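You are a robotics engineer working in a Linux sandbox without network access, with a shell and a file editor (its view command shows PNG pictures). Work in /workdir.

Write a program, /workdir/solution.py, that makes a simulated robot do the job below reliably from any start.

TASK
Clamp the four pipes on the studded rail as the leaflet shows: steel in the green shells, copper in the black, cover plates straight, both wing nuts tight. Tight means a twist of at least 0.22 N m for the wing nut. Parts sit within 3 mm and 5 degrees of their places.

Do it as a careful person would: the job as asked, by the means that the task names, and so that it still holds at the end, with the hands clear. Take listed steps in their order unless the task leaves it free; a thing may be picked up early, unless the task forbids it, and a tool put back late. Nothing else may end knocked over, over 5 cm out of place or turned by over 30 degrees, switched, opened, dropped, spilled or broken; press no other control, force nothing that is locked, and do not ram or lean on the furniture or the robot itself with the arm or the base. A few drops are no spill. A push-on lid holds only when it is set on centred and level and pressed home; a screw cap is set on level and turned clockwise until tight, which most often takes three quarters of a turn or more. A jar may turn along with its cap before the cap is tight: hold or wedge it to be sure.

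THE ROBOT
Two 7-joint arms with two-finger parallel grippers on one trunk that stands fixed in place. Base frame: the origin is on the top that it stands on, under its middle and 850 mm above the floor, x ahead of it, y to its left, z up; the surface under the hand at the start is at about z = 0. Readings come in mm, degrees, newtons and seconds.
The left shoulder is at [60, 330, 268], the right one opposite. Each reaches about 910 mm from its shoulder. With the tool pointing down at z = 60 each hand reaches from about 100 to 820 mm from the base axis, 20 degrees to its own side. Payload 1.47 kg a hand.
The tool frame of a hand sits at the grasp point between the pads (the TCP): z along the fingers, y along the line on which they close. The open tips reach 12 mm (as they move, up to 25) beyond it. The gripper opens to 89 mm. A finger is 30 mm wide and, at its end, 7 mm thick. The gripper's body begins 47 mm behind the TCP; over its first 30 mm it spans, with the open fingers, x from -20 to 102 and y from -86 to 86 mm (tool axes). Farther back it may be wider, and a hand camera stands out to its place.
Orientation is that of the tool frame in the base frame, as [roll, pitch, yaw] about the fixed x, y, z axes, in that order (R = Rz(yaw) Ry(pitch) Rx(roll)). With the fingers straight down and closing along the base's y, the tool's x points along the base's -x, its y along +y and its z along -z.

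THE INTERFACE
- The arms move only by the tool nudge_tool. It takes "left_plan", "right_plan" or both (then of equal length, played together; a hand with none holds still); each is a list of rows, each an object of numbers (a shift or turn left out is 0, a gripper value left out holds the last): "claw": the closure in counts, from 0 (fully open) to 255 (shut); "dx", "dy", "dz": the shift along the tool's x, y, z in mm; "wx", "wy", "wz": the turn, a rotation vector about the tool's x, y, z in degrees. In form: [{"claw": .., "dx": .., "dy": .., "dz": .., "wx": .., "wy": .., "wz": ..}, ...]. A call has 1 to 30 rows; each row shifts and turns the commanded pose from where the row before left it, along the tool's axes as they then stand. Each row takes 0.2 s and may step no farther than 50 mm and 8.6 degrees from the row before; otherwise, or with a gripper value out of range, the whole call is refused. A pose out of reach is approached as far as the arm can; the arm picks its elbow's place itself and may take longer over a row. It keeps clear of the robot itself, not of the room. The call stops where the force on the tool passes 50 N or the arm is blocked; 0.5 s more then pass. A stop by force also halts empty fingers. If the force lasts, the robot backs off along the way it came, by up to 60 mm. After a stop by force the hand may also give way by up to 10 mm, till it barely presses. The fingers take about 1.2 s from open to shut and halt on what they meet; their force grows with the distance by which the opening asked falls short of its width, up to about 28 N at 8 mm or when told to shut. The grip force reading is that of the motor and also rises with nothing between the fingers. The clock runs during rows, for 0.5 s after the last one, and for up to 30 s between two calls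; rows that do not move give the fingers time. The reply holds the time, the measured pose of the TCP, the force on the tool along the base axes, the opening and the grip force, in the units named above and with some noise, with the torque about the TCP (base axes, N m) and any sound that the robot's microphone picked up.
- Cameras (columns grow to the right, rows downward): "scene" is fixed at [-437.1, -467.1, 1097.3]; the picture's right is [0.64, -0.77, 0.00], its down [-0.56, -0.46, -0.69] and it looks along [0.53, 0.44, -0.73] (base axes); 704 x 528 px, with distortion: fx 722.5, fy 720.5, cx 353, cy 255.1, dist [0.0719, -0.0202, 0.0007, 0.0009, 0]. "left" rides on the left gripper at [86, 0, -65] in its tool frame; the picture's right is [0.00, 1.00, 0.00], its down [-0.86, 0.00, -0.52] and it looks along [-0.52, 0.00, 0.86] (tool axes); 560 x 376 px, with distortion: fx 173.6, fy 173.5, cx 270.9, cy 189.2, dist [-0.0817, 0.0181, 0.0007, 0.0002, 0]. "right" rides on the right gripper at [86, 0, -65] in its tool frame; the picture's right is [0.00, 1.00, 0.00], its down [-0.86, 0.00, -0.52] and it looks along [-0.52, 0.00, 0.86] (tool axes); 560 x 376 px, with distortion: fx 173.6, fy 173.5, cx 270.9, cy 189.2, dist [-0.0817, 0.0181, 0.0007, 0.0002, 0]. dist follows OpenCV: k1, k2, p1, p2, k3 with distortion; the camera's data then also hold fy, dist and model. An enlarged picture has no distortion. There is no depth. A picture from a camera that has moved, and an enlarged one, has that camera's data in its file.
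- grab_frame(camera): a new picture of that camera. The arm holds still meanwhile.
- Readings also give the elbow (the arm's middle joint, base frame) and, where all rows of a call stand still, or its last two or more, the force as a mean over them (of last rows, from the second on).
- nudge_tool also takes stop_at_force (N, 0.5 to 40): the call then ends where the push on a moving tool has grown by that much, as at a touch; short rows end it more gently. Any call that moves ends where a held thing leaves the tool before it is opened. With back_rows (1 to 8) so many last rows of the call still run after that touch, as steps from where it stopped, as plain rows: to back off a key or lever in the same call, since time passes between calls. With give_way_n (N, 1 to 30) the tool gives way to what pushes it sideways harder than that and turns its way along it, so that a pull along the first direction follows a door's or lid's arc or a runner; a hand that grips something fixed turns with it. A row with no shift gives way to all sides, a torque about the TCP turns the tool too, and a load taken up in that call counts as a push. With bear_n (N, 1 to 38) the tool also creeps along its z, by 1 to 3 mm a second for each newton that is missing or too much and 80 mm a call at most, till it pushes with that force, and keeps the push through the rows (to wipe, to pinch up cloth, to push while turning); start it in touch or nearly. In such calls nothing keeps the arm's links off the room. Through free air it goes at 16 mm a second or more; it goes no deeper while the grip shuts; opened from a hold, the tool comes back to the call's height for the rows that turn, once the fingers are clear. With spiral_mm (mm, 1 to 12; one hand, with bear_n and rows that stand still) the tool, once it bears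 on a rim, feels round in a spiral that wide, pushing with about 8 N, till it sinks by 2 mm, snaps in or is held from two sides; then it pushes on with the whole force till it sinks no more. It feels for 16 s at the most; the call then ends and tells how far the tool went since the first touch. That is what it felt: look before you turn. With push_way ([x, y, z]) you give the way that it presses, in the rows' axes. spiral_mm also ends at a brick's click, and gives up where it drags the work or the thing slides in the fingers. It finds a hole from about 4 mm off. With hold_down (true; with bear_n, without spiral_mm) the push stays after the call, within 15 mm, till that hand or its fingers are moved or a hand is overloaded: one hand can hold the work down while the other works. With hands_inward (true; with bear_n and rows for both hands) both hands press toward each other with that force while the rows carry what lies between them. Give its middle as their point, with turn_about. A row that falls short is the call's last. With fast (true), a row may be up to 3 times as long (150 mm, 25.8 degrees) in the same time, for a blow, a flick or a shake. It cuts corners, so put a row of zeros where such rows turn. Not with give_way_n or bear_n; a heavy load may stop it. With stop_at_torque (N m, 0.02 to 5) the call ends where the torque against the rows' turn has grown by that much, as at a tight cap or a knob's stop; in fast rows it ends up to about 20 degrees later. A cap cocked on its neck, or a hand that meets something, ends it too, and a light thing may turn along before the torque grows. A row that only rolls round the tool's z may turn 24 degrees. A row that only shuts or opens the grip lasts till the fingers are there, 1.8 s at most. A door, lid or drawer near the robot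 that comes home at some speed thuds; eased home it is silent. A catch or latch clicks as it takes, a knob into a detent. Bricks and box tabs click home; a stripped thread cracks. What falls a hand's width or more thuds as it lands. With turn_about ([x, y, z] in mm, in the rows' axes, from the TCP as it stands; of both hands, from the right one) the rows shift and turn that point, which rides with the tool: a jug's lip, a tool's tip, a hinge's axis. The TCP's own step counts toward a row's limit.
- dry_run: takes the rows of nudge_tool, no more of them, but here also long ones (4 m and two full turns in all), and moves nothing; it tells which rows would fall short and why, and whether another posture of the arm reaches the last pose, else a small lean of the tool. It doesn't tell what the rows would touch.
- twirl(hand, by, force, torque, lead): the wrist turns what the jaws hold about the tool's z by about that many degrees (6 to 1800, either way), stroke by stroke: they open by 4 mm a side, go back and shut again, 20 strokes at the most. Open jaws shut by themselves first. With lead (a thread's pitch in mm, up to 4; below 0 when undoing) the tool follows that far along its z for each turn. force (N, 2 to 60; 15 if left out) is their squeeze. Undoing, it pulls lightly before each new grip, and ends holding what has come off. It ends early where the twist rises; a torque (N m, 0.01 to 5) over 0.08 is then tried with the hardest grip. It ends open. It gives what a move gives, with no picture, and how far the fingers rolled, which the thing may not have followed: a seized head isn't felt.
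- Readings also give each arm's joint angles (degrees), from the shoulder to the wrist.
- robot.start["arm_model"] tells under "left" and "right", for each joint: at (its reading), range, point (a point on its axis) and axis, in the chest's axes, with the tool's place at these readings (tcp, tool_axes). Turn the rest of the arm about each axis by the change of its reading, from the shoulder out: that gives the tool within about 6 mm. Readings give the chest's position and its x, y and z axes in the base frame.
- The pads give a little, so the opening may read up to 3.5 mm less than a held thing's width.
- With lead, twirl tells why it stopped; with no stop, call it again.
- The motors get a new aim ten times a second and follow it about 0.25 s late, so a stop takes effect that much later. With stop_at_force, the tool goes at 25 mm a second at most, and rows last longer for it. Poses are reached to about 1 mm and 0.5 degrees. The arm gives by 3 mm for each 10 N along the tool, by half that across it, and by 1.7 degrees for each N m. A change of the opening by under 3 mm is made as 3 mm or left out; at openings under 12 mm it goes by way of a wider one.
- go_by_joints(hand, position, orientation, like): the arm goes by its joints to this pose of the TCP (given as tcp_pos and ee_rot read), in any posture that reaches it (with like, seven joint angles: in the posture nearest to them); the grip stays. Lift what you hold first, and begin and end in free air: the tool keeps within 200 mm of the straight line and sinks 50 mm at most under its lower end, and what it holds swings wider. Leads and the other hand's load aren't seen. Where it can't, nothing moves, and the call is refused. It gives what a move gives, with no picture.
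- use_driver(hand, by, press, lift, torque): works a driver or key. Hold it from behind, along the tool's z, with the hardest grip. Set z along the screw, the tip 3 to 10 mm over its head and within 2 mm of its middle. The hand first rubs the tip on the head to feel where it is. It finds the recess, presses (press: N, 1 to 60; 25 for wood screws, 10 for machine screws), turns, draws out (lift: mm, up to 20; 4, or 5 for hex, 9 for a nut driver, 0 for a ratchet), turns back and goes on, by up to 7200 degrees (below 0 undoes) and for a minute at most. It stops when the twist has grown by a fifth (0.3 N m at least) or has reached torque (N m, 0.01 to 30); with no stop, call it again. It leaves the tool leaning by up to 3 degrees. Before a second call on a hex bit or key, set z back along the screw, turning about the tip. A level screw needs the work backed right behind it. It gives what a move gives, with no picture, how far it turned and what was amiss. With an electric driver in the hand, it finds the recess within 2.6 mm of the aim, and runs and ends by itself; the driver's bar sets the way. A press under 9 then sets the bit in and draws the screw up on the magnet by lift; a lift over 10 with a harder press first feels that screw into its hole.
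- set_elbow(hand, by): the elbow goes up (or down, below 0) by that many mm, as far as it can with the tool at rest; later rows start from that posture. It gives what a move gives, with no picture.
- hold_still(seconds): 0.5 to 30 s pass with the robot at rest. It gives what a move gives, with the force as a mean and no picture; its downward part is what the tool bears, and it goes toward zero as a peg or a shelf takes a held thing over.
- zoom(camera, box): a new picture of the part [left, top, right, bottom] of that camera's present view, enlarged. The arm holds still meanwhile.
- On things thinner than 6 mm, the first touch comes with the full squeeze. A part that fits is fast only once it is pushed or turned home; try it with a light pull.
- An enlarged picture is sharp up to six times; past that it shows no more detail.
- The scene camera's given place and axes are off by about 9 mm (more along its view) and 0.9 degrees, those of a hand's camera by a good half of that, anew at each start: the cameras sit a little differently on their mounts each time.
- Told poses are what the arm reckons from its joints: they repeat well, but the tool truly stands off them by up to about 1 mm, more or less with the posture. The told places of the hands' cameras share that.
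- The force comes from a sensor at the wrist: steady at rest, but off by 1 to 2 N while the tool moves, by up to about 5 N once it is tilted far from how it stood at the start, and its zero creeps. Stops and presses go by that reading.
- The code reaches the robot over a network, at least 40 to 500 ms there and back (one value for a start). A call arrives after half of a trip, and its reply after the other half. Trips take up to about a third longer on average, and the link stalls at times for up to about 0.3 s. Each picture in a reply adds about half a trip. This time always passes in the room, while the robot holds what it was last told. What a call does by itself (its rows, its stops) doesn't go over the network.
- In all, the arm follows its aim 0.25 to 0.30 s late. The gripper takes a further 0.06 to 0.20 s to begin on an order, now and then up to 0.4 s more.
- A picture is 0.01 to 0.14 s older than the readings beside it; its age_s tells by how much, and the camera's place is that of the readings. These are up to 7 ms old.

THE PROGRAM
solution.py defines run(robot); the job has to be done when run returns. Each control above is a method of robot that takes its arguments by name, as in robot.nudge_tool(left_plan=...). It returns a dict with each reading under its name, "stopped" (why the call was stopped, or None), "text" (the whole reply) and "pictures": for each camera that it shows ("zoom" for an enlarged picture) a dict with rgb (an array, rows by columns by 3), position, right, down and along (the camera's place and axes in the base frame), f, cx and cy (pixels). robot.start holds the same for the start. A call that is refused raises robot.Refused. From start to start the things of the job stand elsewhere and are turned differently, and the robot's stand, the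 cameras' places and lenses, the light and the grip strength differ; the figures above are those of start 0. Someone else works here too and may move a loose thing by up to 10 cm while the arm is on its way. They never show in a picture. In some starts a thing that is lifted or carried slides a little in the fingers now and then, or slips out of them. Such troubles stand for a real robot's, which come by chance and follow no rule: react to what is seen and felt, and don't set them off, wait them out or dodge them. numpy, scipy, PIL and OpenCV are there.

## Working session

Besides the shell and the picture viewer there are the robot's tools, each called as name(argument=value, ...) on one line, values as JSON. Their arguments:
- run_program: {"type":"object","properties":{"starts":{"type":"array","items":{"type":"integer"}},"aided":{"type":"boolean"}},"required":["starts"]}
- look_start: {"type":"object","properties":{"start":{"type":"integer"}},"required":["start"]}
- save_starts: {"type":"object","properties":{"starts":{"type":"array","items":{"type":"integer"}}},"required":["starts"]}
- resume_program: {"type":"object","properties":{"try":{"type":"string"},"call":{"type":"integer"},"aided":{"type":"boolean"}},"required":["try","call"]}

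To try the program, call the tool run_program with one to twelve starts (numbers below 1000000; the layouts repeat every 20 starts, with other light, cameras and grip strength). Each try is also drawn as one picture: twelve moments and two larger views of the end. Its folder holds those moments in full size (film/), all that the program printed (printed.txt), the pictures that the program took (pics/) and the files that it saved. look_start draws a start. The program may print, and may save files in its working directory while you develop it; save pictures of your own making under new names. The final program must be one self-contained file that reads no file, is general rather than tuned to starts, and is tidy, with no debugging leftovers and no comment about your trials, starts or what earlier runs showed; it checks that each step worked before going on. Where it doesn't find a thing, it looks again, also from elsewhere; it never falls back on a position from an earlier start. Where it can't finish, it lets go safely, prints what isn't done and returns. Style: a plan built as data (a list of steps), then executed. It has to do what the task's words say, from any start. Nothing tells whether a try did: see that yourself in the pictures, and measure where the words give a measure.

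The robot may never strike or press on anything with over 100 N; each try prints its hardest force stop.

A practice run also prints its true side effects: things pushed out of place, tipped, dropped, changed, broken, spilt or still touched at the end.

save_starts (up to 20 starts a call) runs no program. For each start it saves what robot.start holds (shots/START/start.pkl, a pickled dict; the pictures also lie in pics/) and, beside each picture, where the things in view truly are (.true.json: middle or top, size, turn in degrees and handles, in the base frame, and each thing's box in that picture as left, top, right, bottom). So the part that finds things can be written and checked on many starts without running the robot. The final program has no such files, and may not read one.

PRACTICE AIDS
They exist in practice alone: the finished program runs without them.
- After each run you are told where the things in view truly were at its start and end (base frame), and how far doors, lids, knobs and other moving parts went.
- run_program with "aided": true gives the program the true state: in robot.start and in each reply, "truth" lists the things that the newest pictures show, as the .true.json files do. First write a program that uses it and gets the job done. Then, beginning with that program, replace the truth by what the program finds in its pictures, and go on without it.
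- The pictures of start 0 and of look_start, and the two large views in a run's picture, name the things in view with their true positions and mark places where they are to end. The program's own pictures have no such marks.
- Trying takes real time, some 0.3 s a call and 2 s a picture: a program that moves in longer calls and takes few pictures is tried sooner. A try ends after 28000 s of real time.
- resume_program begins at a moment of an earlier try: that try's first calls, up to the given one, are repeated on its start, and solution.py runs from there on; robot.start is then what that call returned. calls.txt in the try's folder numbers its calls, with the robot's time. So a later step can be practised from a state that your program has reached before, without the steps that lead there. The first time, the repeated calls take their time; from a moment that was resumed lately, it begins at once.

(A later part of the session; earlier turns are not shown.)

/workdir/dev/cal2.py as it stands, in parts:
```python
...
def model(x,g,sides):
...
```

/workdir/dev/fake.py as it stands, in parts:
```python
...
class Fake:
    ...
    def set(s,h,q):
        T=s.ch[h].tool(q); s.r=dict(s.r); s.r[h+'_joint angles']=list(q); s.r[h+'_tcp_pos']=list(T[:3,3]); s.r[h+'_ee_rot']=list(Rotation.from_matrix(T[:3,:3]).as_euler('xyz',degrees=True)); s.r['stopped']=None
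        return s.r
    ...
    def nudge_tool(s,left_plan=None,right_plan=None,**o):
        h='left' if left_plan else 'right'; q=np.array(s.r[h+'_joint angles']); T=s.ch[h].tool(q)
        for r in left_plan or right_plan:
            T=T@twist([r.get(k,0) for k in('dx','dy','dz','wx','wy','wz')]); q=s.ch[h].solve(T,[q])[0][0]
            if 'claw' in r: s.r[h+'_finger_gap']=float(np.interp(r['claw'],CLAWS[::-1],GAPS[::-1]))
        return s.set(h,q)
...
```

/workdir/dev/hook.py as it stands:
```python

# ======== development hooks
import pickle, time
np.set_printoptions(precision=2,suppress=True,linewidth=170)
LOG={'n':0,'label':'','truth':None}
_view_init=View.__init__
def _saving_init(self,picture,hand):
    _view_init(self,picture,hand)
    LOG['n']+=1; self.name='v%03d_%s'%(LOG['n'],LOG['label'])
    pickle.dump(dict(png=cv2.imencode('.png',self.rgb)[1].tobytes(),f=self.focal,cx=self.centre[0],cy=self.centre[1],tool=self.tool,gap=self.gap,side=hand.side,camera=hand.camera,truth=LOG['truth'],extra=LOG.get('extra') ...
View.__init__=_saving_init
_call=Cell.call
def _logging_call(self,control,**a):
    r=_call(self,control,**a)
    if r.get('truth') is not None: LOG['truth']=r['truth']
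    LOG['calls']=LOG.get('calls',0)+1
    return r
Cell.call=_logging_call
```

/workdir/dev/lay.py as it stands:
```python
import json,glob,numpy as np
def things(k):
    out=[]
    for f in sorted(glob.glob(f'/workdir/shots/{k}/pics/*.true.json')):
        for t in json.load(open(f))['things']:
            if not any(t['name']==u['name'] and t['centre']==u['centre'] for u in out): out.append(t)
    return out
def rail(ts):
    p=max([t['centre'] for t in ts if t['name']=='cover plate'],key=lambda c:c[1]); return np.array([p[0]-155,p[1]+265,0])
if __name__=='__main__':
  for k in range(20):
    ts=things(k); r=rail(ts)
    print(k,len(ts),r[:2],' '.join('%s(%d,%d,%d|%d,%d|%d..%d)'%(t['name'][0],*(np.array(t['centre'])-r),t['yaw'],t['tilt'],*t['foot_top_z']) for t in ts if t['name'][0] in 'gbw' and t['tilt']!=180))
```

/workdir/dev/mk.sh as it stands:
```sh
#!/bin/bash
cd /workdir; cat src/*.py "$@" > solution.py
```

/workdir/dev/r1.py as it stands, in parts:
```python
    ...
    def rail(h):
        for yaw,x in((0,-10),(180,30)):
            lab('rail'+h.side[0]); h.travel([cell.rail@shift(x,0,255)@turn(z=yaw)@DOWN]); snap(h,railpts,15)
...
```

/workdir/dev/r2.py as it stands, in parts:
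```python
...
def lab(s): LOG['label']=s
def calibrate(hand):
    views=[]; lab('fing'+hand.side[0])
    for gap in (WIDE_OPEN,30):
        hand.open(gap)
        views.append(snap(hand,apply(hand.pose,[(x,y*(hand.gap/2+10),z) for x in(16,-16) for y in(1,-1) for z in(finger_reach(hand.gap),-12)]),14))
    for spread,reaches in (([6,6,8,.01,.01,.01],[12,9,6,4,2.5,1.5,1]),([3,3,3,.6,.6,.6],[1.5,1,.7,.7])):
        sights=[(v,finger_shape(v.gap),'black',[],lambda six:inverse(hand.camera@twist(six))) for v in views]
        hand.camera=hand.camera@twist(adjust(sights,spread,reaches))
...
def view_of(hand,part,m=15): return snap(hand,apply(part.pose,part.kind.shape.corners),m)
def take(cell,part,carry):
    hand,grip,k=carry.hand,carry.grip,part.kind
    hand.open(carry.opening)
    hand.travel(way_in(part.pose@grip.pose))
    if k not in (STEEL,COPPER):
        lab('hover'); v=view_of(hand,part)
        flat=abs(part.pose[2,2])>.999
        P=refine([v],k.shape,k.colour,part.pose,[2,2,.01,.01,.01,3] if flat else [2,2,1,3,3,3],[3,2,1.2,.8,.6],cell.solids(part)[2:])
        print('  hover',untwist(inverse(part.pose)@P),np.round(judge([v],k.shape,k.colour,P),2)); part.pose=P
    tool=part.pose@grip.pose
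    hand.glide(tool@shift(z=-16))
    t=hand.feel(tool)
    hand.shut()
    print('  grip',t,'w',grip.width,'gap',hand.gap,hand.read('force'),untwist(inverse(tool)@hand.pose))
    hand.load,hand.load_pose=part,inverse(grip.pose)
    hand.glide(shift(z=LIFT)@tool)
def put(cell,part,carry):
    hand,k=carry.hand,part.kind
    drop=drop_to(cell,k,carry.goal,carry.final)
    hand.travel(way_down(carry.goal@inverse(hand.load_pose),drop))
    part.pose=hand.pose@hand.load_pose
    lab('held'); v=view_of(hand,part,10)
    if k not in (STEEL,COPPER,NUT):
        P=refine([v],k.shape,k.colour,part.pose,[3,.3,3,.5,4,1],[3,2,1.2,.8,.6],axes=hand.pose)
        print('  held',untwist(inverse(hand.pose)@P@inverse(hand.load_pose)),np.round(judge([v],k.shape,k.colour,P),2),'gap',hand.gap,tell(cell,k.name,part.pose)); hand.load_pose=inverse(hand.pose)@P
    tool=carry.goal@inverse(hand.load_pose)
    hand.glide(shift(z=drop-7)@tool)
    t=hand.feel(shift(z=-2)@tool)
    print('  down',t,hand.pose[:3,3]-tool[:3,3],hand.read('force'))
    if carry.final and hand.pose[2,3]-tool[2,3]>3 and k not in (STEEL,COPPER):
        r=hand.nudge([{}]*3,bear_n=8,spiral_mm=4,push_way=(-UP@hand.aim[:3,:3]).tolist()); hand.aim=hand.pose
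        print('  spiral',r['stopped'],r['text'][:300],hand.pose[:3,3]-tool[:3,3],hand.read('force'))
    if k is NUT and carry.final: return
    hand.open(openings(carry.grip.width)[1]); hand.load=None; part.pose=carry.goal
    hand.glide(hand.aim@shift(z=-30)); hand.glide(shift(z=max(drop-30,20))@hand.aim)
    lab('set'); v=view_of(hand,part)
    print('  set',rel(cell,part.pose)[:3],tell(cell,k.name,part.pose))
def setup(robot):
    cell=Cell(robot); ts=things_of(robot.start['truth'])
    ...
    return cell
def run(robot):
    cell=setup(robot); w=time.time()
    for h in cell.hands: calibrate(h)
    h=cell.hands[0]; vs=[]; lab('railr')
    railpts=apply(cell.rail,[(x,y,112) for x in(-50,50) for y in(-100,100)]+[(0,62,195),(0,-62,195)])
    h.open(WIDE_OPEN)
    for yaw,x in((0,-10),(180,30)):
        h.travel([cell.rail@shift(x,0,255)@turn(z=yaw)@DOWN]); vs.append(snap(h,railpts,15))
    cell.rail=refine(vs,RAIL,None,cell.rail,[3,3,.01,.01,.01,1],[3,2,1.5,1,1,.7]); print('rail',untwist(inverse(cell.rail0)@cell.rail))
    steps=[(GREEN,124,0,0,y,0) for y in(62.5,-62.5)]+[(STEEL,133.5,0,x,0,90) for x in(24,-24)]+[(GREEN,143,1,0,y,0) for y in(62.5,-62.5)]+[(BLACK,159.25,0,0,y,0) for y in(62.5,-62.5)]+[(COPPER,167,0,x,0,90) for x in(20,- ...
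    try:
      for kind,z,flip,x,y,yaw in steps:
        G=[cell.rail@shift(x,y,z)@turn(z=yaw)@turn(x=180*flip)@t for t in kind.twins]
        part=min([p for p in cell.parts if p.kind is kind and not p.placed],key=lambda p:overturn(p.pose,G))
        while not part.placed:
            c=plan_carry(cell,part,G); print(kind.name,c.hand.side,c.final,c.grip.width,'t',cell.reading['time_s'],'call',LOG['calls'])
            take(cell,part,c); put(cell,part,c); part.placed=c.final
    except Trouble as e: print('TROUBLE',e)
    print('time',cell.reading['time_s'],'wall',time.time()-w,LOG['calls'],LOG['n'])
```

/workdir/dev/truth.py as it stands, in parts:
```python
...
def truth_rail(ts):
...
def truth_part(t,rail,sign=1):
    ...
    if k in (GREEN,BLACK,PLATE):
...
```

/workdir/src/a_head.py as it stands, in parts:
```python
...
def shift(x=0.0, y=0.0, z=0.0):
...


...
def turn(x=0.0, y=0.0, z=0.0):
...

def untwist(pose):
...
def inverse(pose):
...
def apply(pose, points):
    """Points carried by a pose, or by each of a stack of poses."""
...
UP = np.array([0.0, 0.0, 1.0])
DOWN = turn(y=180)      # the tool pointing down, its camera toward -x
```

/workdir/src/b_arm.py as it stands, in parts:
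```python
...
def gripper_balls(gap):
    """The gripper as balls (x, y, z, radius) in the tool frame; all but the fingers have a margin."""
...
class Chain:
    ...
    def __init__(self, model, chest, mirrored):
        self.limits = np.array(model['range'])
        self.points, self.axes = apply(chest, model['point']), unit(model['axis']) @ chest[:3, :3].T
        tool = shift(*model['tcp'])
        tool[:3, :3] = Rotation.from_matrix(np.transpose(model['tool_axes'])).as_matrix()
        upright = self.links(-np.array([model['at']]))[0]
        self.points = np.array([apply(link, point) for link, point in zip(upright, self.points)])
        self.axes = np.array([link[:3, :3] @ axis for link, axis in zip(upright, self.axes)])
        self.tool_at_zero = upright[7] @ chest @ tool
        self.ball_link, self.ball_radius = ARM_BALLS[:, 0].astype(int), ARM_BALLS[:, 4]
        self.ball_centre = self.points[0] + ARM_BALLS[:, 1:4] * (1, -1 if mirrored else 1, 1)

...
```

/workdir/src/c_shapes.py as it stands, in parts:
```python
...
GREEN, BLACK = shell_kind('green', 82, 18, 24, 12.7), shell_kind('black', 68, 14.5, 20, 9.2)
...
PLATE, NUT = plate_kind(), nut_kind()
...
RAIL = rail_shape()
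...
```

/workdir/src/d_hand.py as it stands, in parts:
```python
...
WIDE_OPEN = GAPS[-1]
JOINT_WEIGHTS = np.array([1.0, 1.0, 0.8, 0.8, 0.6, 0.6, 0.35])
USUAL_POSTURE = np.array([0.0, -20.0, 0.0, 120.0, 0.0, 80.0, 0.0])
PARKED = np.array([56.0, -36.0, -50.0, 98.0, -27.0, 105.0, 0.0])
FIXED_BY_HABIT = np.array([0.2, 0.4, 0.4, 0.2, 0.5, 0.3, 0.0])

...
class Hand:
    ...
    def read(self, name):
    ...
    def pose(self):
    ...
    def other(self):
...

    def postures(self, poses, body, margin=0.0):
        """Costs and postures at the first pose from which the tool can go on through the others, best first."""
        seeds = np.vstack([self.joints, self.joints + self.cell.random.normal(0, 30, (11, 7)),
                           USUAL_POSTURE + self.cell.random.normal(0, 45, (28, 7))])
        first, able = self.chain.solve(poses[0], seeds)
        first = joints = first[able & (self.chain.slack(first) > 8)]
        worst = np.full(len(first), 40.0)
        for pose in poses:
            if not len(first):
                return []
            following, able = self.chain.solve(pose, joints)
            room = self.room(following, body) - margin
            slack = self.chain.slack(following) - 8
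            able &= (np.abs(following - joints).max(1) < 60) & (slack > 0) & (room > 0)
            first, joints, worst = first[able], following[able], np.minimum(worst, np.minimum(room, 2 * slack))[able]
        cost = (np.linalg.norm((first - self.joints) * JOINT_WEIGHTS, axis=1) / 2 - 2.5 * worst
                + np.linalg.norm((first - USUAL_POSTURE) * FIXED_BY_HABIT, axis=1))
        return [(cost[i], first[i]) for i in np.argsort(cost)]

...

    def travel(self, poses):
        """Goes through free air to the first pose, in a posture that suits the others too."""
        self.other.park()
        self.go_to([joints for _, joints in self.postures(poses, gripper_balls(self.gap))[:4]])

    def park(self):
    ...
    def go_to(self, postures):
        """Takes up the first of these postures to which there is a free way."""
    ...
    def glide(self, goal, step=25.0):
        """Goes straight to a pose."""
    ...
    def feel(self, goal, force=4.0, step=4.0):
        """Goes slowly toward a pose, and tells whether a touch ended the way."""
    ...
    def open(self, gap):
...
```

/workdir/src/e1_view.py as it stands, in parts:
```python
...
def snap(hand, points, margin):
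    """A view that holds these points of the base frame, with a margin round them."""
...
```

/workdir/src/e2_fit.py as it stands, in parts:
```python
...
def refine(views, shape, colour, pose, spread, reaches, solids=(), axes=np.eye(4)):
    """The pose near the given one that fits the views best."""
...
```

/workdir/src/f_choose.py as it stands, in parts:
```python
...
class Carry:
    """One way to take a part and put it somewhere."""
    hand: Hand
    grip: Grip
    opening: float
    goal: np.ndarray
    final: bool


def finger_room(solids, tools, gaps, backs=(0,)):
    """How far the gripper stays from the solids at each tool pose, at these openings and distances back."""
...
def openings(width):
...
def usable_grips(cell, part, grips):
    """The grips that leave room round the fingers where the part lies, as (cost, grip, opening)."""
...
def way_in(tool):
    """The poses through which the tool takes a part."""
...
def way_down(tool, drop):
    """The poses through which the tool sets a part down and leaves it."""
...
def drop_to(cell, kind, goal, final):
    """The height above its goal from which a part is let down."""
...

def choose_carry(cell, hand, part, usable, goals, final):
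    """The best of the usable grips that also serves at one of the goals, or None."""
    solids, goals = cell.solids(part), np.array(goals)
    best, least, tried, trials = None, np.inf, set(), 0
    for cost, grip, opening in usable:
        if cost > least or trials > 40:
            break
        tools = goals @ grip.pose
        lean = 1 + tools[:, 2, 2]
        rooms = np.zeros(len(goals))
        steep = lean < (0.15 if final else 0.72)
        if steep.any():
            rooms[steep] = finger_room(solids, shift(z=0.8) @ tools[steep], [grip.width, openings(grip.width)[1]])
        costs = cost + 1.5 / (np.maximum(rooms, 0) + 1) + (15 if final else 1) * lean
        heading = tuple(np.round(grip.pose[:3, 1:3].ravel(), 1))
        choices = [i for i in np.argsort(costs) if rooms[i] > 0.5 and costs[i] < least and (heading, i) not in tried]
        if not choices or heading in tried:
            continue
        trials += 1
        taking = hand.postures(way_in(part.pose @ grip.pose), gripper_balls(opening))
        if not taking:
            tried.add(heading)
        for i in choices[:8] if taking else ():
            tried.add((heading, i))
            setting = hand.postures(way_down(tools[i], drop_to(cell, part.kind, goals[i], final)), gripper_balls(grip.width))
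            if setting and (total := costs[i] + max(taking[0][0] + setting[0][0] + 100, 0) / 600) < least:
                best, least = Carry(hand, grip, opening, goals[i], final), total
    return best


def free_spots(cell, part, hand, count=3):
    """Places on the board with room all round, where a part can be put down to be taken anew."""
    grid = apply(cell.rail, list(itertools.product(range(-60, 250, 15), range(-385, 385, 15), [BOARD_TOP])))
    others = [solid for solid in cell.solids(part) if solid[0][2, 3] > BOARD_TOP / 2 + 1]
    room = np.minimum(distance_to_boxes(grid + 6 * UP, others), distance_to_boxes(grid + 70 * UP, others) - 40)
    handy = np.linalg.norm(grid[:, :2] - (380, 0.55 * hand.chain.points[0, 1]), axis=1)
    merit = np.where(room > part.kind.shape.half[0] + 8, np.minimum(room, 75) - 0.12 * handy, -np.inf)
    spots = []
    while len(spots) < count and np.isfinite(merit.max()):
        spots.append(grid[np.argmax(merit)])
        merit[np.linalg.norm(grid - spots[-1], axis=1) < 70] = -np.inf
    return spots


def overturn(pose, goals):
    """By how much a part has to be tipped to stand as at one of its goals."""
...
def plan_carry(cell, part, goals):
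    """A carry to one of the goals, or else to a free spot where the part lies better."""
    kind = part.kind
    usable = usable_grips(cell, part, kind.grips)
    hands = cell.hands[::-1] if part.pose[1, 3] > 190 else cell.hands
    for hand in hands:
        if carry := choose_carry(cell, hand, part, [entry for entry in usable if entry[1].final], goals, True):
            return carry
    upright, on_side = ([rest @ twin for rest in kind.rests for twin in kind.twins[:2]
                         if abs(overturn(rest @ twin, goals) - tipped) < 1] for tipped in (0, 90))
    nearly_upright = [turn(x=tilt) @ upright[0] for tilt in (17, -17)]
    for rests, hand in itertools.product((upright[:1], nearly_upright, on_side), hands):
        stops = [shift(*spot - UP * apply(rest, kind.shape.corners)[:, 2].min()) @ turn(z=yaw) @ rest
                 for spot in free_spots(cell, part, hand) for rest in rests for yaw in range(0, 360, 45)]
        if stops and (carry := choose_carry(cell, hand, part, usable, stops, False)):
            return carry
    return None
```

```bash
cd /workdir && python3 - <<'E'
import re
p='src/d_hand.py'; s=open(p).read()
s=s.replace("""USUAL_POSTURE = np.array([0.0, -20.0, 0.0, 120.0, 0.0, 80.0, 0.0])
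""","""USUAL_POSTURE = np.array([0.0, -20.0, 0.0, 120.0, 0.0, 80.0, 0.0])
SCATTER = np.random.default_rng(0).normal(0, 1, (32, 7))
""")
s=s.replace("""    def postures(self, poses, body, margin=0.0):
        \"\"\"Costs and postures at the first pose from which the tool can go on through the others, best first.\"\"\"
        seeds = np.vstack([self.joints, self.joints + self.cell.random.normal(0, 30, (11, 7)),
                           USUAL_POSTURE + self.cell.random.normal(0, 45, (28, 7))])
""","""    def postures(self, poses, body, margin=0.0, like=PARKED):
        \"\"\"Costs and postures at the first pose from which the tool can go on through the others, best first.\"\"\"
        seeds = np.vstack([like, self.joints, self.joints + 30 * SCATTER[:10], USUAL_POSTURE + 45 * SCATTER])
""")
s=s.replace("""    def travel(self, poses):
        \"\"\"Goes through free air to the first pose, in a posture that suits the others too.\"\"\"
        self.other.park()
        self.go_to([joints for _, joints in self.postures(poses, gripper_balls(self.gap))[:4]])
""","""    def travel(self, poses, like=PARKED):
        \"\"\"Goes through free air to the first pose, in a posture that suits the others too.\"\"\"
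        self.other.park()
        self.go_to([joints for _, joints in self.postures(poses, gripper_balls(self.gap), like=like)[:4]])
""")
open(p,'w').write(s)
p='src/f_choose.py'; s=open(p).read()
s=s.replace("""    goal: np.ndarray
    final: bool
""","""    goal: np.ndarray
    final: bool
    taking: np.ndarray      # the arm's postures at both ends
    setting: np.ndarray
""")
a=s.index('def choose_carry'); b=s.index('def free_spots')
s=s[:a]+'''def choose_carry(cell, part, usable, goals, final):
    """The best of the usable grips that also serves at one of the goals, or None."""
    solids, goals = cell.solids(part), np.array(goals)
    best, least, tried, trials = None, np.inf, set(), 0
    for cost, grip, opening in usable:
        if cost > least or trials > 60:
            break
        tools = goals @ grip.pose
        lean = 1 + tools[:, 2, 2]
        rooms = np.zeros(len(goals))
        steep = lean < (0.15 if final else 0.72)
        if steep.any():
            rooms[steep] = finger_room(solids, shift(z=0.8) @ tools[steep], [grip.width, openings(grip.width)[1]])
        costs = cost + 1.5 / (np.maximum(rooms, 0) + 1) + (15 if final else 1) * lean
        for hand in cell.hands:
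            heading = hand.side, *np.round(grip.pose[:3, 1:3].ravel(), 1)
            choices = [i for i in np.argsort(costs) if rooms[i] > 0.5 and costs[i] < least and (heading, i) not in tried]
            if not choices or heading in tried:
                continue
            trials += 1
            taking = hand.postures(way_in(part.pose @ grip.pose), gripper_balls(opening))
            if not taking:
                tried.add(heading)
            for i in choices[:8] if taking else ():
                tried.add((heading, i))
                setting = hand.postures(way_down(tools[i], drop_to(cell, part.kind, goals[i], final)), gripper_balls(grip.width))
                if setting and (total := costs[i] + max(taking[0][0] + setting[0][0] - 100, 0) / 300) < least:
                    best, least = Carry(hand, grip, opening, goals[i], final, taking[0][1], setting[0][1]), total
    return best


'''+s[b:]
a=s.index("    hands = cell.hands[::-1]")
s=s[:a]+'''    if carry := choose_carry(cell, part, [entry for entry in usable if entry[1].final], goals, True):
        return carry
    upright, on_side = ([rest @ twin for rest in kind.rests for twin in kind.twins[:2]
                         if abs(overturn(rest @ twin, goals) - tipped) < 1] for tipped in (0, 90))
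    nearly_upright = [turn(x=tilt) @ upright[0] for tilt in (17, -17)]
    for rests in (upright[:1], nearly_upright, on_side):
        stops = [shift(*spot - UP * apply(rest, kind.shape.corners)[:, 2].min()) @ turn(z=yaw) @ rest
                 for spot in free_spots(cell, part) for rest in rests for yaw in range(0, 360, 45)]
        if stops and (carry := choose_carry(cell, part, usable, stops, False)):
            return carry
    return None
'''
s=s.replace("def free_spots(cell, part, hand, count=3):","def free_spots(cell, part, count=3):").replace("(380, 0.55 * hand.chain.points[0, 1])","(380, -150)")
open(p,'w').write(s)
p='dev/r2.py'; s=open(p).read()
s=s.replace("hand.travel(way_in(part.pose@grip.pose))","hand.travel(way_in(part.pose@grip.pose),carry.taking)").replace("hand.travel(way_down(carry.goal@inverse(hand.load_pose),drop))","hand.travel(way_down(carry.goal@inverse(hand.load_pose),drop),carry.setting)")
open(p,'w').write(s)
E
dev/mk.sh dev/hook.py dev/truth.py dev/r2.py; python3 dev/plan1.py 8
```

```text
== layout 8
  green shell [-122. -407.    9.] left FINAL w30 o38 tip[0.  0.  3.5] lean 0 camz 0.00 -> lean 0 cam [-1.  0.  0.] goal [235. 312. 124.] tip 0 1.2s
  green shell [ -45. -250.   21.] right FINAL w30 o46 tip[0.  0.  2.1] lean 0 camz 0.00 -> lean 0 cam [-1.  0.  0.] goal [235. 188. 124.] tip 0 0.7s
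  steel pipe [ 55. 245.  33.] left FINAL w25 o41 tip[ 0.   0.  -5.8] lean 0 camz 0.00 -> lean 0 cam [-0. -1.  0.] goal [259. 250. 134.] tip 0 0.2s
  steel pipe [ 55. 301.  33.] left FINAL w25 o41 tip[ 0.   0.  -5.8] lean 0 camz 0.00 -> lean 0 cam [-0. -1.  0.] goal [211. 250. 134.] tip 0 0.3s
  green shell [ -45. -320.   21.] left FINAL w30 o46 tip[ 0.   0.  -2.2] lean 0 camz 0.00 -> lean 0 cam [-1.  0.  0.] goal [235. 312. 143.] tip 180 0.8s
  green shell [ -45. -390.   21.] left FINAL w30 o46 tip[ 0.   0.  -2.2] lean 0 camz 0.00 -> lean 0 cam [-1.  0.  0.] goal [235. 188. 143.] tip 180 0.8s
  black shell [  25. -175.   19.] left FINAL w30 o46 tip[-10.   0.  -2.] lean 0 camz 0.00 -> lean 0 cam [1. 0. 0.] goal [235. 312. 159.] tip 0 0.8s
  black shell [ -89. -164.   19.] right FINAL w30 o46 tip[ 0.  0. -2.] lean 0 camz 0.00 -> lean 0 cam [-1.  0.  0.] goal [235. 188. 159.] tip 0 0.3s
  copper pipe [ 55. 354.  29.] left FINAL w18 o34 tip[ 0.   0.  -5.8] lean 0 camz 0.00 -> lean 0 cam [-0. -1.  0.] goal [255. 250. 167.] tip 0 0.2s
  copper pipe [ 55. 404.  29.] left FINAL w18 o34 tip[ 0.   0.  -5.8] lean 0 camz 0.00 -> lean 0 cam [-0. -1.  0.] goal [215. 250. 167.] tip 0 0.4s
  black shell [  56. -320.   19.] left FINAL w68 o84 tip[0. 0. 2.] lean 0 camz -0.00 -> lean 0 cam [ 0. -1.  0.] goal [235. 312. 175.] tip 180 0.9s
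  black shell [  56. -390.   19.] right FINAL w68 o84 tip[0. 0. 2.] lean 0 camz -0.00 -> lean 0 cam [ 0.  1. -0.] goal [235. 188. 175.] tip 180 0.5s
  cover plate [ 155. -265.   24.] left FINAL w66 o82 tip[ 0.   0.  -2.4] lean 0 camz 0.00 -> lean 0 cam [ 0. -1.  0.] goal [235. 312. 184.] tip 0 0.4s
  cover plate [ 155. -330.   24.] right FINAL w30 o46 tip[ 0.   0.  -2.4] lean 0 camz 0.00 -> lean 0 cam [-1.  0.  0.] goal [235. 188. 184.] tip 0 0.3s
  wing nut [ 240. -396.   20.] left stage w40 o56 tip[ 0.   6.4 -2.8] lean 60 camz 0.87 -> lean 30 cam [-0.6 -0.6 -0.5] goal [ 265. -135.   22.] tip 0 0.7s
  wing nut [  30. -385.   22.] left FINAL w4 o20 tip[0.  0.  0.8] lean 0 camz 0.00 -> lean 0 cam [-1.  0.  0.] goal [235. 312. 205.] tip 0 0.4s
  wing nut [  50. -256.   20.] right stage w40 o56 tip[ 0.   6.4 -2.8] lean 60 camz 0.87 -> lean 30 cam [ 0.   0.9 -0.5] goal [ 265. -135.   22.] tip 0 1.2s
  wing nut [  30. -385.   22.] right FINAL w4 o20 tip[0.  0.  0.8] lean 0 camz 0.00 -> lean 0 cam [-1.  0.  0.] goal [235. 188. 205.] tip 0 0.2s
```

run_program(starts=[8], aided=true)

```text
start 8: the program ran to its end; ended at 202 s after 101 calls; force stops 0; side effects: none; picture: runs/010_start8/film.png
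truly, at the start (base frame, mm): green clamp shell middle [113.0, -157.0, 9.0], turned -179.0 degrees; green clamp shell middle [190.0, 0.0, 21.0], turned -90.0 degrees; green clamp shell middle [190.0, -70.0, 21.0], turned -90.0 degrees; green clamp shell middle [190.0, -140.0, 21.0], turned -90.0 degrees; steel pipe middle [290.0, 495.0, 32.0], turned 0.0 degrees; steel pipe middle [290.0, 551.0, 32.0], turned 0.0 degrees; black clamp shell middle [260.0, 75.0, 19.0], turned 77.0 degrees; black clamp shell middle [146.0, 86.0, 19.0], turned -103.0 degrees; black clamp shell middle [291.0, -70.0, 19.0], turned -90.0 degrees; black clamp shell middle [291.0, -140.0, 19.0], turned -90.0 degrees; copper pipe middle [290.0, 604.0, 29.0], turned 0.0 degrees; copper pipe middle [290.0, 654.0, 29.0], turned 0.0 degrees; cover plate middle [390.0, -15.0, 24.0], turned -90.0 degrees; cover plate middle [390.0, -80.0, 24.0], turned -90.0 degrees; wing nut middle [475.0, -146.0, 20.0], turned -61.0 degrees; wing nut middle [285.0, -6.0, 20.0], turned -115.0 degrees
truly, at the end (base frame, mm): green clamp shell middle [232.0, 309.0, 125.0], turned -89.0 degrees; green clamp shell middle [234.0, 185.0, 125.0], turned -89.0 degrees; green clamp shell middle [232.0, 309.0, 143.0], turned -89.0 degrees; green clamp shell middle [190.0, -140.0, 21.0], turned -90.0 degrees; steel pipe middle [257.0, 247.0, 134.0], turned 91.0 degrees; steel pipe middle [209.0, 247.0, 134.0], turned 91.0 degrees; black clamp shell middle [260.0, 75.0, 19.0], turned 77.0 degrees; black clamp shell middle [146.0, 86.0, 19.0], turned -103.0 degrees; black clamp shell middle [291.0, -70.0, 19.0], turned -90.0 degrees; black clamp shell middle [291.0, -140.0, 19.0], turned -90.0 degrees; copper pipe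 middle [290.0, 604.0, 29.0], turned 0.0 degrees; copper pipe middle [290.0, 654.0, 29.0], turned 0.0 degrees; cover plate middle [390.0, -15.0, 24.0], turned -90.0 degrees; cover plate middle [390.0, -80.0, 24.0], turned -90.0 degrees; wing nut middle [475.0, -146.0, 20.0], turned -61.0 degrees; wing nut middle [285.0, -6.0, 20.0], turned -115.0 degrees
6.]), -90.0, 0)
  down True [-0.36 -0.36 79.14] [-1.  -0.1  0.3]
  spiral None time_s: 49.2
left_tcp_pos: [234.7, 312.2, 153.5]
left_ee_rot: [-179.9, 0.0, 0.1]
left_force: [-1.3, -0.4, 3.4]
left_mean force: [-0.56, -0.16, 1.12]
left_wrist_torque: [-0.06, -0.11, -0.01]
left_finger_gap: 30.0
left_finger_force: 24.4
left_joint angles: [44.3, -79.2, -36.0, 172.3, -35.6, 85.5, 39.9 [-1.26 -0.06  0.34] [-1.3 -0.4  3.4]
  set [  0.   62.5 124. ] (array([  0.,  62., 125.]), -90.0, 0)
green shell right True 30.0 t 53.0 call 32
  hover [-1.51  0.04  0.    0.    0.   -0.17] [  0.8  306.55]
  grip False w 30.0 gap 30.0 [ 0.   0.  -0.1] [ 0.21 -0.56 -0.38 -0.2   0.1   0.13]
  held [-0.13  0.09  0.66  0.15 -0.62  0.53] [  0.7  255.86] gap 30.0 (array([  1., -63., 216.]), -90.0, 0)
  down True [-0.87 -0.16 78.81] [-1.3  0.   1. ]
  spiral None time_s: 88.2
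left_tcp_pos: [402.9, 476.4, 434.1]
left_ee_rot: [179.3, 0.0, -4.2]
left_force: [-0.1, 0.0, -0.2]
left_mean force: [-0.07, 0.03, -0.17]
left_wrist_torque: [0.0, -0.02, 0.0]
left_finger_gap: 37.6
left_finger_force: 0.0
left_joint angles: [52.7, -33.7, -49.3, 98.1, -24.9, 103.9, -1.9]
lef [-0.77  0.34  1.21] [-3.3  0.6  3.2]
  set [  0.  -62.5 124. ] (array([  1., -62., 125.]), -90.0, 0)
steel pipe left True 25 t 92.4 call 51
  grip False w 25 gap 24.8 [-0.6 -0.2  1. ] [-0.1  -0.1  -0.06 -0.2   0.1   0.2 ]
  down True [-0.09  0.01  1.06] [-0.1  0.1 -1.7]
  set [ 24.   -0.  133.5] (array([ 25.,   0., 134.]), 90.0, 0)
steel pipe left True 25 t 127.6 call 69
  grip False w 25 gap 24.8 [0.2 0.2 0.2] [ 0.2   0.2   0.34 -0.1  -0.2   0.1 ]
  down True [-0.19  0.06  0.96] [-0.4  0.3 -1.6]
  set [-24.    0.  133.5] (array([-23.,   1., 134.]), 90.0, 1)
green shell left True 30.0 t 160.3 call 85
  hover [ 0.61 -0.42  0.   -0.   -0.    0.11] [  0.84 221.97]
  grip False w 30.0 gap 30.0 [-0.1  0.3  0.2] [-0.09 -0.32  0.22 -0.2  -0.1   0.09]
  held [-0.35 -0.03  0.53 -0.04  0.05  0.03] [  0.65 156.47] gap 30.0 (array([ -1.,  62., 216.]), -90.0, 180)
  down False [ 0.51  0.11 39.85] [2.8 0.2 0.5]
  spiral None time_s: 199.7
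left_tcp_pos: [232.7, 308.3, 169.8]
left_ee_rot: [179.8, -0.1, -179.1]
left_force: [-2.8, -3.1, 10.2]
left_mean force: [0.34, 0.73, 6.37]
left_wrist_torque: [-0.09, -0.12, -0.01]
left_finger_gap: 30.0
left_finger_force: 25.1
left_joint angles: [4.3, -68.2, 2.9, 172.4, 2.7, 75.9, -174.4 [-2.29 -3.89 -0.55] [-2.8 -3.1 10.2]
TROUBLE the left arm did not get there: it fell short
time 202.3 wall 384.8474280834198 101 18
```

View /workdir/runs/010_start8/film.png

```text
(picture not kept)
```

```bash
cd /workdir && head -8 runs/010_start8/printed.txt | cut -c1-250; tail -22 runs/010_start8/calls.txt; ls runs/010_start8/film
```

```text
rail [ 0.39 -0.34 -0.    0.   -0.    0.05]
green shell left True 30.0 t 18.0 call 12
  hover [-1.37 -1.03 -0.    0.   -0.    0.19] [  0.75 288.59]
  grip False w 30.0 gap 30.0 [-0.1 -0.1  0.4] [ 0.35  0.16  0.02  0.    0.1  -0.11]
  held [-0.64  0.1   0.93  0.04 -0.66  0.03] [  0.61 224.36] gap 30.0 (array([  1.,  62., 216.]), -90.0, 0)
  down True [-0.36 -0.36 79.14] [-1.  -0.1  0.3]
  spiral None time_s: 49.2
left_tcp_pos: [234.7, 312.2, 153.5]
80 150.9 s nudge_tool
81 156.1 s nudge_tool
82 157.8 s nudge_tool
83 158.9 s nudge_tool
84 160.3 s nudge_tool
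85 160.6 s zoom
86 162.6 s nudge_tool
87 164.8 s go_by_joints
88 166.3 s go_by_joints
89 166.6 s zoom
90 168.0 s nudge_tool
91 169.8 s nudge_tool
92 171.3 s nudge_tool
93 172.5 s nudge_tool
94 174.2 s go_by_joints
95 176.2 s go_by_joints
96 176.4 s zoom
97 177.6 s nudge_tool
98 179.9 s nudge_tool
99 199.7 s nudge_tool
100 201.3 s nudge_tool
101 202.3 s nudge_tool
00_0s.png
01_11s.png
02_30s.png
03_49s.png
04_63s.png
05_74s.png
06_103s.png
07_117s.png
08_133s.png
09_149s.png
10_176s.png
11_202s.png
```

```bash
cd /workdir && python3 - <<'E'
p='src/b_arm.py'; s=open(p).read()
s=s.replace("""        self.limits = np.array(model['range'])
""","""        self.limits = np.array(model['range']) - [(0, 0), (0, 0), (0, 0), (0, 2), (0, 0), (0, 0), (-6, 6)]
""")
open(p,'w').write(s)
p='src/d_hand.py'; s=open(p).read()
s=s.replace("axis=1) / 2 - 2.5 * worst\n","axis=1) / 2 + 1200 / (worst + 5)\n")
open(p,'w').write(s)
p='src/f_choose.py'; s=open(p).read()
s=s.replace("max(taking[0][0] + setting[0][0] - 100, 0) / 300","max(taking[0][0] + setting[0][0] - 200, 0) / 200")
open(p,'w').write(s)
s=open('dev/r2.py').read()
a=s.index('def run(robot)')
open('dev/lib2.py','w').write(s[:a]+'''def fit_rail(cell,h):
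    vs=[]; lab('rail'+h.side[0])
    railpts=apply(cell.rail,[(x,y,112) for x in(-50,50) for y in(-100,100)]+[(0,62,195),(0,-62,195)])
    h.open(WIDE_OPEN)
    for yaw,x in((0,-10),(180,30)):
        h.travel([cell.rail@shift(x,0,255)@turn(z=yaw)@DOWN]); vs.append(snap(h,railpts,15))
    cell.rail=refine(vs,RAIL,None,cell.rail,[3,3,.01,.01,.01,1],[3,2,1.5,1,1,.7]); print('rail',untwist(inverse(cell.rail0)@cell.rail))
''')
open('dev/r2.py','w').write(s[a:])
E
cat > dev/r3.py <<'E'
def run(robot):
    cell=setup(robot); h=cell.hands[0]; calibrate(h); cell.hands[1].park(); fit_rail(cell,h); hands=cell.hands
    for kind,z,y in ((PLATE,118.5,-62.5),(GREEN,125,62.5)):
        part=max([p for p in cell.parts if p.kind is kind and p.pose[2,2]>0],key=lambda p:p.pose[0,3]); k=kind
        G=[cell.rail@shift(0,y,z)@t for t in kind.twins]
        c=choose_carry(cell,part,[e for e in usable_grips(cell,part,kind.grips) if e[1].width==30],G,True); hand=c.hand; print(hand.side)
        take(cell,part,c)
        drop=drop_to(cell,k,c.goal,True); hand.travel(way_down(c.goal@inverse(hand.load_pose),drop),c.setting)
        part.pose=hand.pose@hand.load_pose; lab('held'); v=view_of(hand,part,10)
        P=refine([v],k.shape,k.colour,part.pose,[3,.3,3,.5,4,1],[3,2,1.2,.8,.6],axes=hand.pose)
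        print('  held',untwist(inverse(hand.pose)@P@inverse(hand.load_pose))); hand.load_pose=inverse(hand.pose)@P
        tool=shift(z=drop-12)@c.goal@inverse(hand.load_pose)
        for dx,dy in [(0,0),(.6,0),(1.2,0),(2,0),(3,0),(-.6,0),(-1.2,0),(-2,0),(-3,0),(0,.6),(0,1.2),(0,2),(0,-.6),(0,-1.2),(0,-2)]:
            hand.glide(shift(dx,dy,6)@tool); f0=hand.read('force'); p0=hand.pose[:3,3]-tool[:3,3]
            t=hand.feel(shift(dx,dy,-7)@tool,3,1.5)
            print((dx,dy),t,p0[:2],hand.pose[:3,3]-tool[:3,3],hand.read('force')-f0)
            hand.glide(shift(z=12)@hand.aim)
        hand.glide(shift(z=6)@tool); hand.feel(shift(z=-7)@tool,3,1.5); hand.open(40); hand.load=None; hand.glide(shift(z=40)@hand.aim)
E
dev/mk.sh dev/hook.py dev/truth.py dev/lib2.py dev/r3.py
```

```text
(no output)
```

run_program(starts=[8], aided=true)

```text
start 8: the program crashed; ended at 17 s after 9 calls; force stops 0; side effects: none; picture: runs/011_start8/film.png
truly, at the start (base frame, mm): green clamp shell middle [113.0, -157.0, 9.0], turned -179.0 degrees; green clamp shell middle [190.0, 0.0, 21.0], turned -90.0 degrees; green clamp shell middle [190.0, -70.0, 21.0], turned -90.0 degrees; green clamp shell middle [190.0, -140.0, 21.0], turned -90.0 degrees; steel pipe middle [290.0, 495.0, 32.0], turned 0.0 degrees; steel pipe middle [290.0, 551.0, 32.0], turned 0.0 degrees; black clamp shell middle [260.0, 75.0, 19.0], turned 77.0 degrees; black clamp shell middle [146.0, 86.0, 19.0], turned -103.0 degrees; black clamp shell middle [291.0, -70.0, 19.0], turned -90.0 degrees; black clamp shell middle [291.0, -140.0, 19.0], turned -90.0 degrees; copper pipe middle [290.0, 604.0, 29.0], turned 0.0 degrees; copper pipe middle [290.0, 654.0, 29.0], turned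 0.0 degrees; cover plate middle [390.0, -15.0, 24.0], turned -90.0 degrees; cover plate middle [390.0, -80.0, 24.0], turned -90.0 degrees; wing nut middle [475.0, -146.0, 20.0], turned -61.0 degrees; wing nut middle [285.0, -6.0, 20.0], turned -115.0 degrees
truly, at the end (base frame, mm): green clamp shell middle [113.0, -157.0, 9.0], turned -179.0 degrees; green clamp shell middle [190.0, 0.0, 21.0], turned -90.0 degrees; green clamp shell middle [190.0, -70.0, 21.0], turned -90.0 degrees; green clamp shell middle [190.0, -140.0, 21.0], turned -90.0 degrees; steel pipe middle [290.0, 495.0, 32.0], turned 0.0 degrees; steel pipe middle [290.0, 551.0, 32.0], turned 0.0 degrees; black clamp shell middle [260.0, 75.0, 19.0], turned 77.0 degrees; black clamp shell middle [146.0, 86.0, 19.0], turned -103.0 degrees; black clamp shell middle [291.0, -70.0, 19.0], turned -90.0 degrees; black clamp shell middle [291.0, -140.0, 19.0], turned -90.0 degrees; copper pipe middle [290.0, 604.0, 29.0], turned 0.0 degrees; copper pipe middle [290.0, 654.0, 29.0], turned 0.0 degrees; cover plate middle [390.0, -15.0, 24.0], turned -90.0 degrees; cover plate middle [390.0, -80.0, 24.0], turned -90.0 degrees; wing nut middle [475.0, -146.0, 20.0], turned -61.0 degrees; wing nut middle [285.0, -6.0, 20.0], turned -115.0 degrees
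rail [ 0.46  0.03 -0.    0.   -0.    0.05]
Traceback (most recent call last):
  File "solution.py", line 1197, in run
    c=choose_carry(cell,part,[e for e in usable_grips(cell,part,kind.grips) if e[1].width==30],G,True); hand=c.hand; print(hand.side)
                                                                                                             ^^^^^^
AttributeError: 'NoneType' object has no attribute 'hand'
```

```bash
cd /workdir && cat runs/011_start8/printed.txt | head -24
```

```text
rail [ 0.46  0.03 -0.    0.   -0.    0.05]
Traceback (most recent call last):
  File "solution.py", line 1197, in run
    c=choose_carry(cell,part,[e for e in usable_grips(cell,part,kind.grips) if e[1].width==30],G,True); hand=c.hand; print(hand.side)
                                                                                                             ^^^^^^
AttributeError: 'NoneType' object has no attribute 'hand'
```

```bash
cd /workdir && sed -i 's/(PLATE,118.5,-62.5)/(PLATE,160,-62.5)/' dev/r3.py && dev/mk.sh dev/hook.py dev/truth.py dev/lib2.py dev/r3.py
```

```text
(no output)
```

run_program(starts=[8], aided=true)

```text
start 8: the program crashed; ended at 17 s after 9 calls; force stops 0; side effects: none; picture: runs/012_start8/film.png
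truly, at the start (base frame, mm): green clamp shell middle [113.0, -157.0, 9.0], turned -179.0 degrees; green clamp shell middle [190.0, 0.0, 21.0], turned -90.0 degrees; green clamp shell middle [190.0, -70.0, 21.0], turned -90.0 degrees; green clamp shell middle [190.0, -140.0, 21.0], turned -90.0 degrees; steel pipe middle [290.0, 495.0, 32.0], turned 0.0 degrees; steel pipe middle [290.0, 551.0, 32.0], turned 0.0 degrees; black clamp shell middle [260.0, 75.0, 19.0], turned 77.0 degrees; black clamp shell middle [146.0, 86.0, 19.0], turned -103.0 degrees; black clamp shell middle [291.0, -70.0, 19.0], turned -90.0 degrees; black clamp shell middle [291.0, -140.0, 19.0], turned -90.0 degrees; copper pipe middle [290.0, 604.0, 29.0], turned 0.0 degrees; copper pipe middle [290.0, 654.0, 29.0], turned 0.0 degrees; cover plate middle [390.0, -15.0, 24.0], turned -90.0 degrees; cover plate middle [390.0, -80.0, 24.0], turned -90.0 degrees; wing nut middle [475.0, -146.0, 20.0], turned -61.0 degrees; wing nut middle [285.0, -6.0, 20.0], turned -115.0 degrees
truly, at the end (base frame, mm): green clamp shell middle [113.0, -157.0, 9.0], turned -179.0 degrees; green clamp shell middle [190.0, 0.0, 21.0], turned -90.0 degrees; green clamp shell middle [190.0, -70.0, 21.0], turned -90.0 degrees; green clamp shell middle [190.0, -140.0, 21.0], turned -90.0 degrees; steel pipe middle [290.0, 495.0, 32.0], turned 0.0 degrees; steel pipe middle [290.0, 551.0, 32.0], turned 0.0 degrees; black clamp shell middle [260.0, 75.0, 19.0], turned 77.0 degrees; black clamp shell middle [146.0, 86.0, 19.0], turned -103.0 degrees; black clamp shell middle [291.0, -70.0, 19.0], turned -90.0 degrees; black clamp shell middle [291.0, -140.0, 19.0], turned -90.0 degrees; copper pipe middle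 [290.0, 604.0, 29.0], turned 0.0 degrees; copper pipe middle [290.0, 654.0, 29.0], turned 0.0 degrees; cover plate middle [390.0, -15.0, 24.0], turned -90.0 degrees; cover plate middle [390.0, -80.0, 24.0], turned -90.0 degrees; wing nut middle [475.0, -146.0, 20.0], turned -61.0 degrees; wing nut middle [285.0, -6.0, 20.0], turned -115.0 degrees
rail [-1.39 -0.2  -0.   -0.   -0.   -0.03]
Traceback (most recent call last):
  File "solution.py", line 1197, in run
    c=choose_carry(cell,part,[e for e in usable_grips(cell,part,kind.grips) if e[1].width==30],G,True); hand=c.hand; print(hand.side)
                                                                                                             ^^^^^^
AttributeError: 'NoneType' object has no attribute 'hand'
```

```bash
cd /workdir && cat runs/012_start8/printed.txt | head -14
```

```text
rail [-1.39 -0.2  -0.   -0.   -0.   -0.03]
Traceback (most recent call last):
  File "solution.py", line 1197, in run
    c=choose_carry(cell,part,[e for e in usable_grips(cell,part,kind.grips) if e[1].width==30],G,True); hand=c.hand; print(hand.side)
                                                                                                             ^^^^^^
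AttributeError: 'NoneType' object has no attribute 'hand'
```

```bash
cd /workdir && sed -i 's/key=lambda p:p.pose\[0,3\])/key=lambda p:p.pose[0,3]-.1*p.pose[1,3])/' dev/r3.py && cat > dev/dry.py <<'E'
# run a dev script on the kinematic stand-in: dry.py layout files...
import sys,os
exec(open('/workdir/dev/load.py').read()); exec(open('/workdir/dev/fake.py').read())
os.makedirs('/tmp/dry',exist_ok=True); os.chdir('/tmp/dry')
LOG={'n':0,'label':'','truth':lay.things(int(sys.argv[1])),'calls':0}
for f in sys.argv[2:]: exec(compile(open('/workdir/dev/'+f).read(),f,'exec'))
run(Fake(int(sys.argv[1])))
E
sed -i "s/s.r\['stopped'\]=None/s.r['stopped']=None; s.r['text']=''/" dev/fake.py; python3 dev/dry.py 8 lib2.py r3.py | cut -c1-100 | sed -n '1,6p;20,26p'; dev/mk.sh dev/hook.py dev/truth.py dev/lib2.py dev/r3.py
```

```text
rail [0. 0. 0. 0. 0. 0.]
right
  hover [0. 0. 0. 0. 0. 0.] [ -0.35 -80.43]
  grip False w 30.0 gap 0.0 [0. 0. 0.] [-0.01  0.01  0.   -0.    0.    0.  ]Traceback (most recent call last):
  File "/workdir/dev/dry.py", line 7, in <module>
    run(Fake(int(sys.argv[1])))
    ~~~^^^^^^^^^^^^^^^^^^^^^^^^
  File "r3.py", line 8, in run
  File "/workdir/src/d_hand.py", line 168, in travel
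    self.go_to([joints for _, joints in self.postures(poses, gripper_balls(self.gap), like=like)[:4]])
    ~~~~~~~~~~^^^^^^^^^^^^^^^^^^^^^^^^^^^^^^^^^^^^^^^^^^^^^^^^^^^^^^^^^^^^^^^^^^^^^^^^^^^^^^^^^^^^^^^^
  File "/workdir/src/d_hand.py", line 178, in go_to
    raise Trouble(f'the {self.side} arm finds no free way')
Trouble: the right arm finds no free way
```

```bash
cd /workdir && sed -i "s/s.r\[h+'_finger_gap'\]=float(np.interp(r\['claw'\],CLAWS\[::-1\],GAPS\[::-1\]))/s.r[h+'_finger_gap']=float(np.interp(r['claw'],CLAWS[::-1],GAPS[::-1])) if r['claw']<255 else LOG.get('width',0)/" dev/fake.py && sed -i "s/^    hand.shut()/    LOG['width']=grip.width; hand.shut()/" dev/lib2.py && python3 dev/dry.py 8 lib2.py r3.py | cut -c1-100 | sed -n '1,6p;20,26p'; dev/mk.sh dev/hook.py dev/truth.py dev/lib2.py dev/r3.py
```

```text
rail [0. 0. 0. 0. 0. 0.]
right
  hover [0. 0. 0. 0. 0. 0.] [ -0.35 -80.43]
  grip False w 30.0 gap 30.0 [0. 0. 0.] [-0.01  0.01  0.   -0.    0.    0.  ]
  held [0. 0. 0. 0. 0. 0.]
(0, 0) False [ 0. -0.] [-0. -0. -7.] [0. 0. 0.]
(0, -2) False [-0.02 -2.08] [-0.02 -2.09 -7.01] [0. 0. 0.]
right
  hover [0. 0. 0. 0. 0. 0.] [  -0.69 -267.  ]
  grip False w 30.0 gap 30.0 [0. 0. 0.] [-0.02  0.01  0.    0.   -0.   -0.  ]
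  held [ 0. -0.  0.  0.  0.  0.]
(0, 0) False [-0. -0.] [-0. -0. -7.] [0. 0. 0.]
(0.6, 0) False [ 0.6  -0.01] [ 0.6  -0.01 -7.  ] [0. 0. 0.]
```

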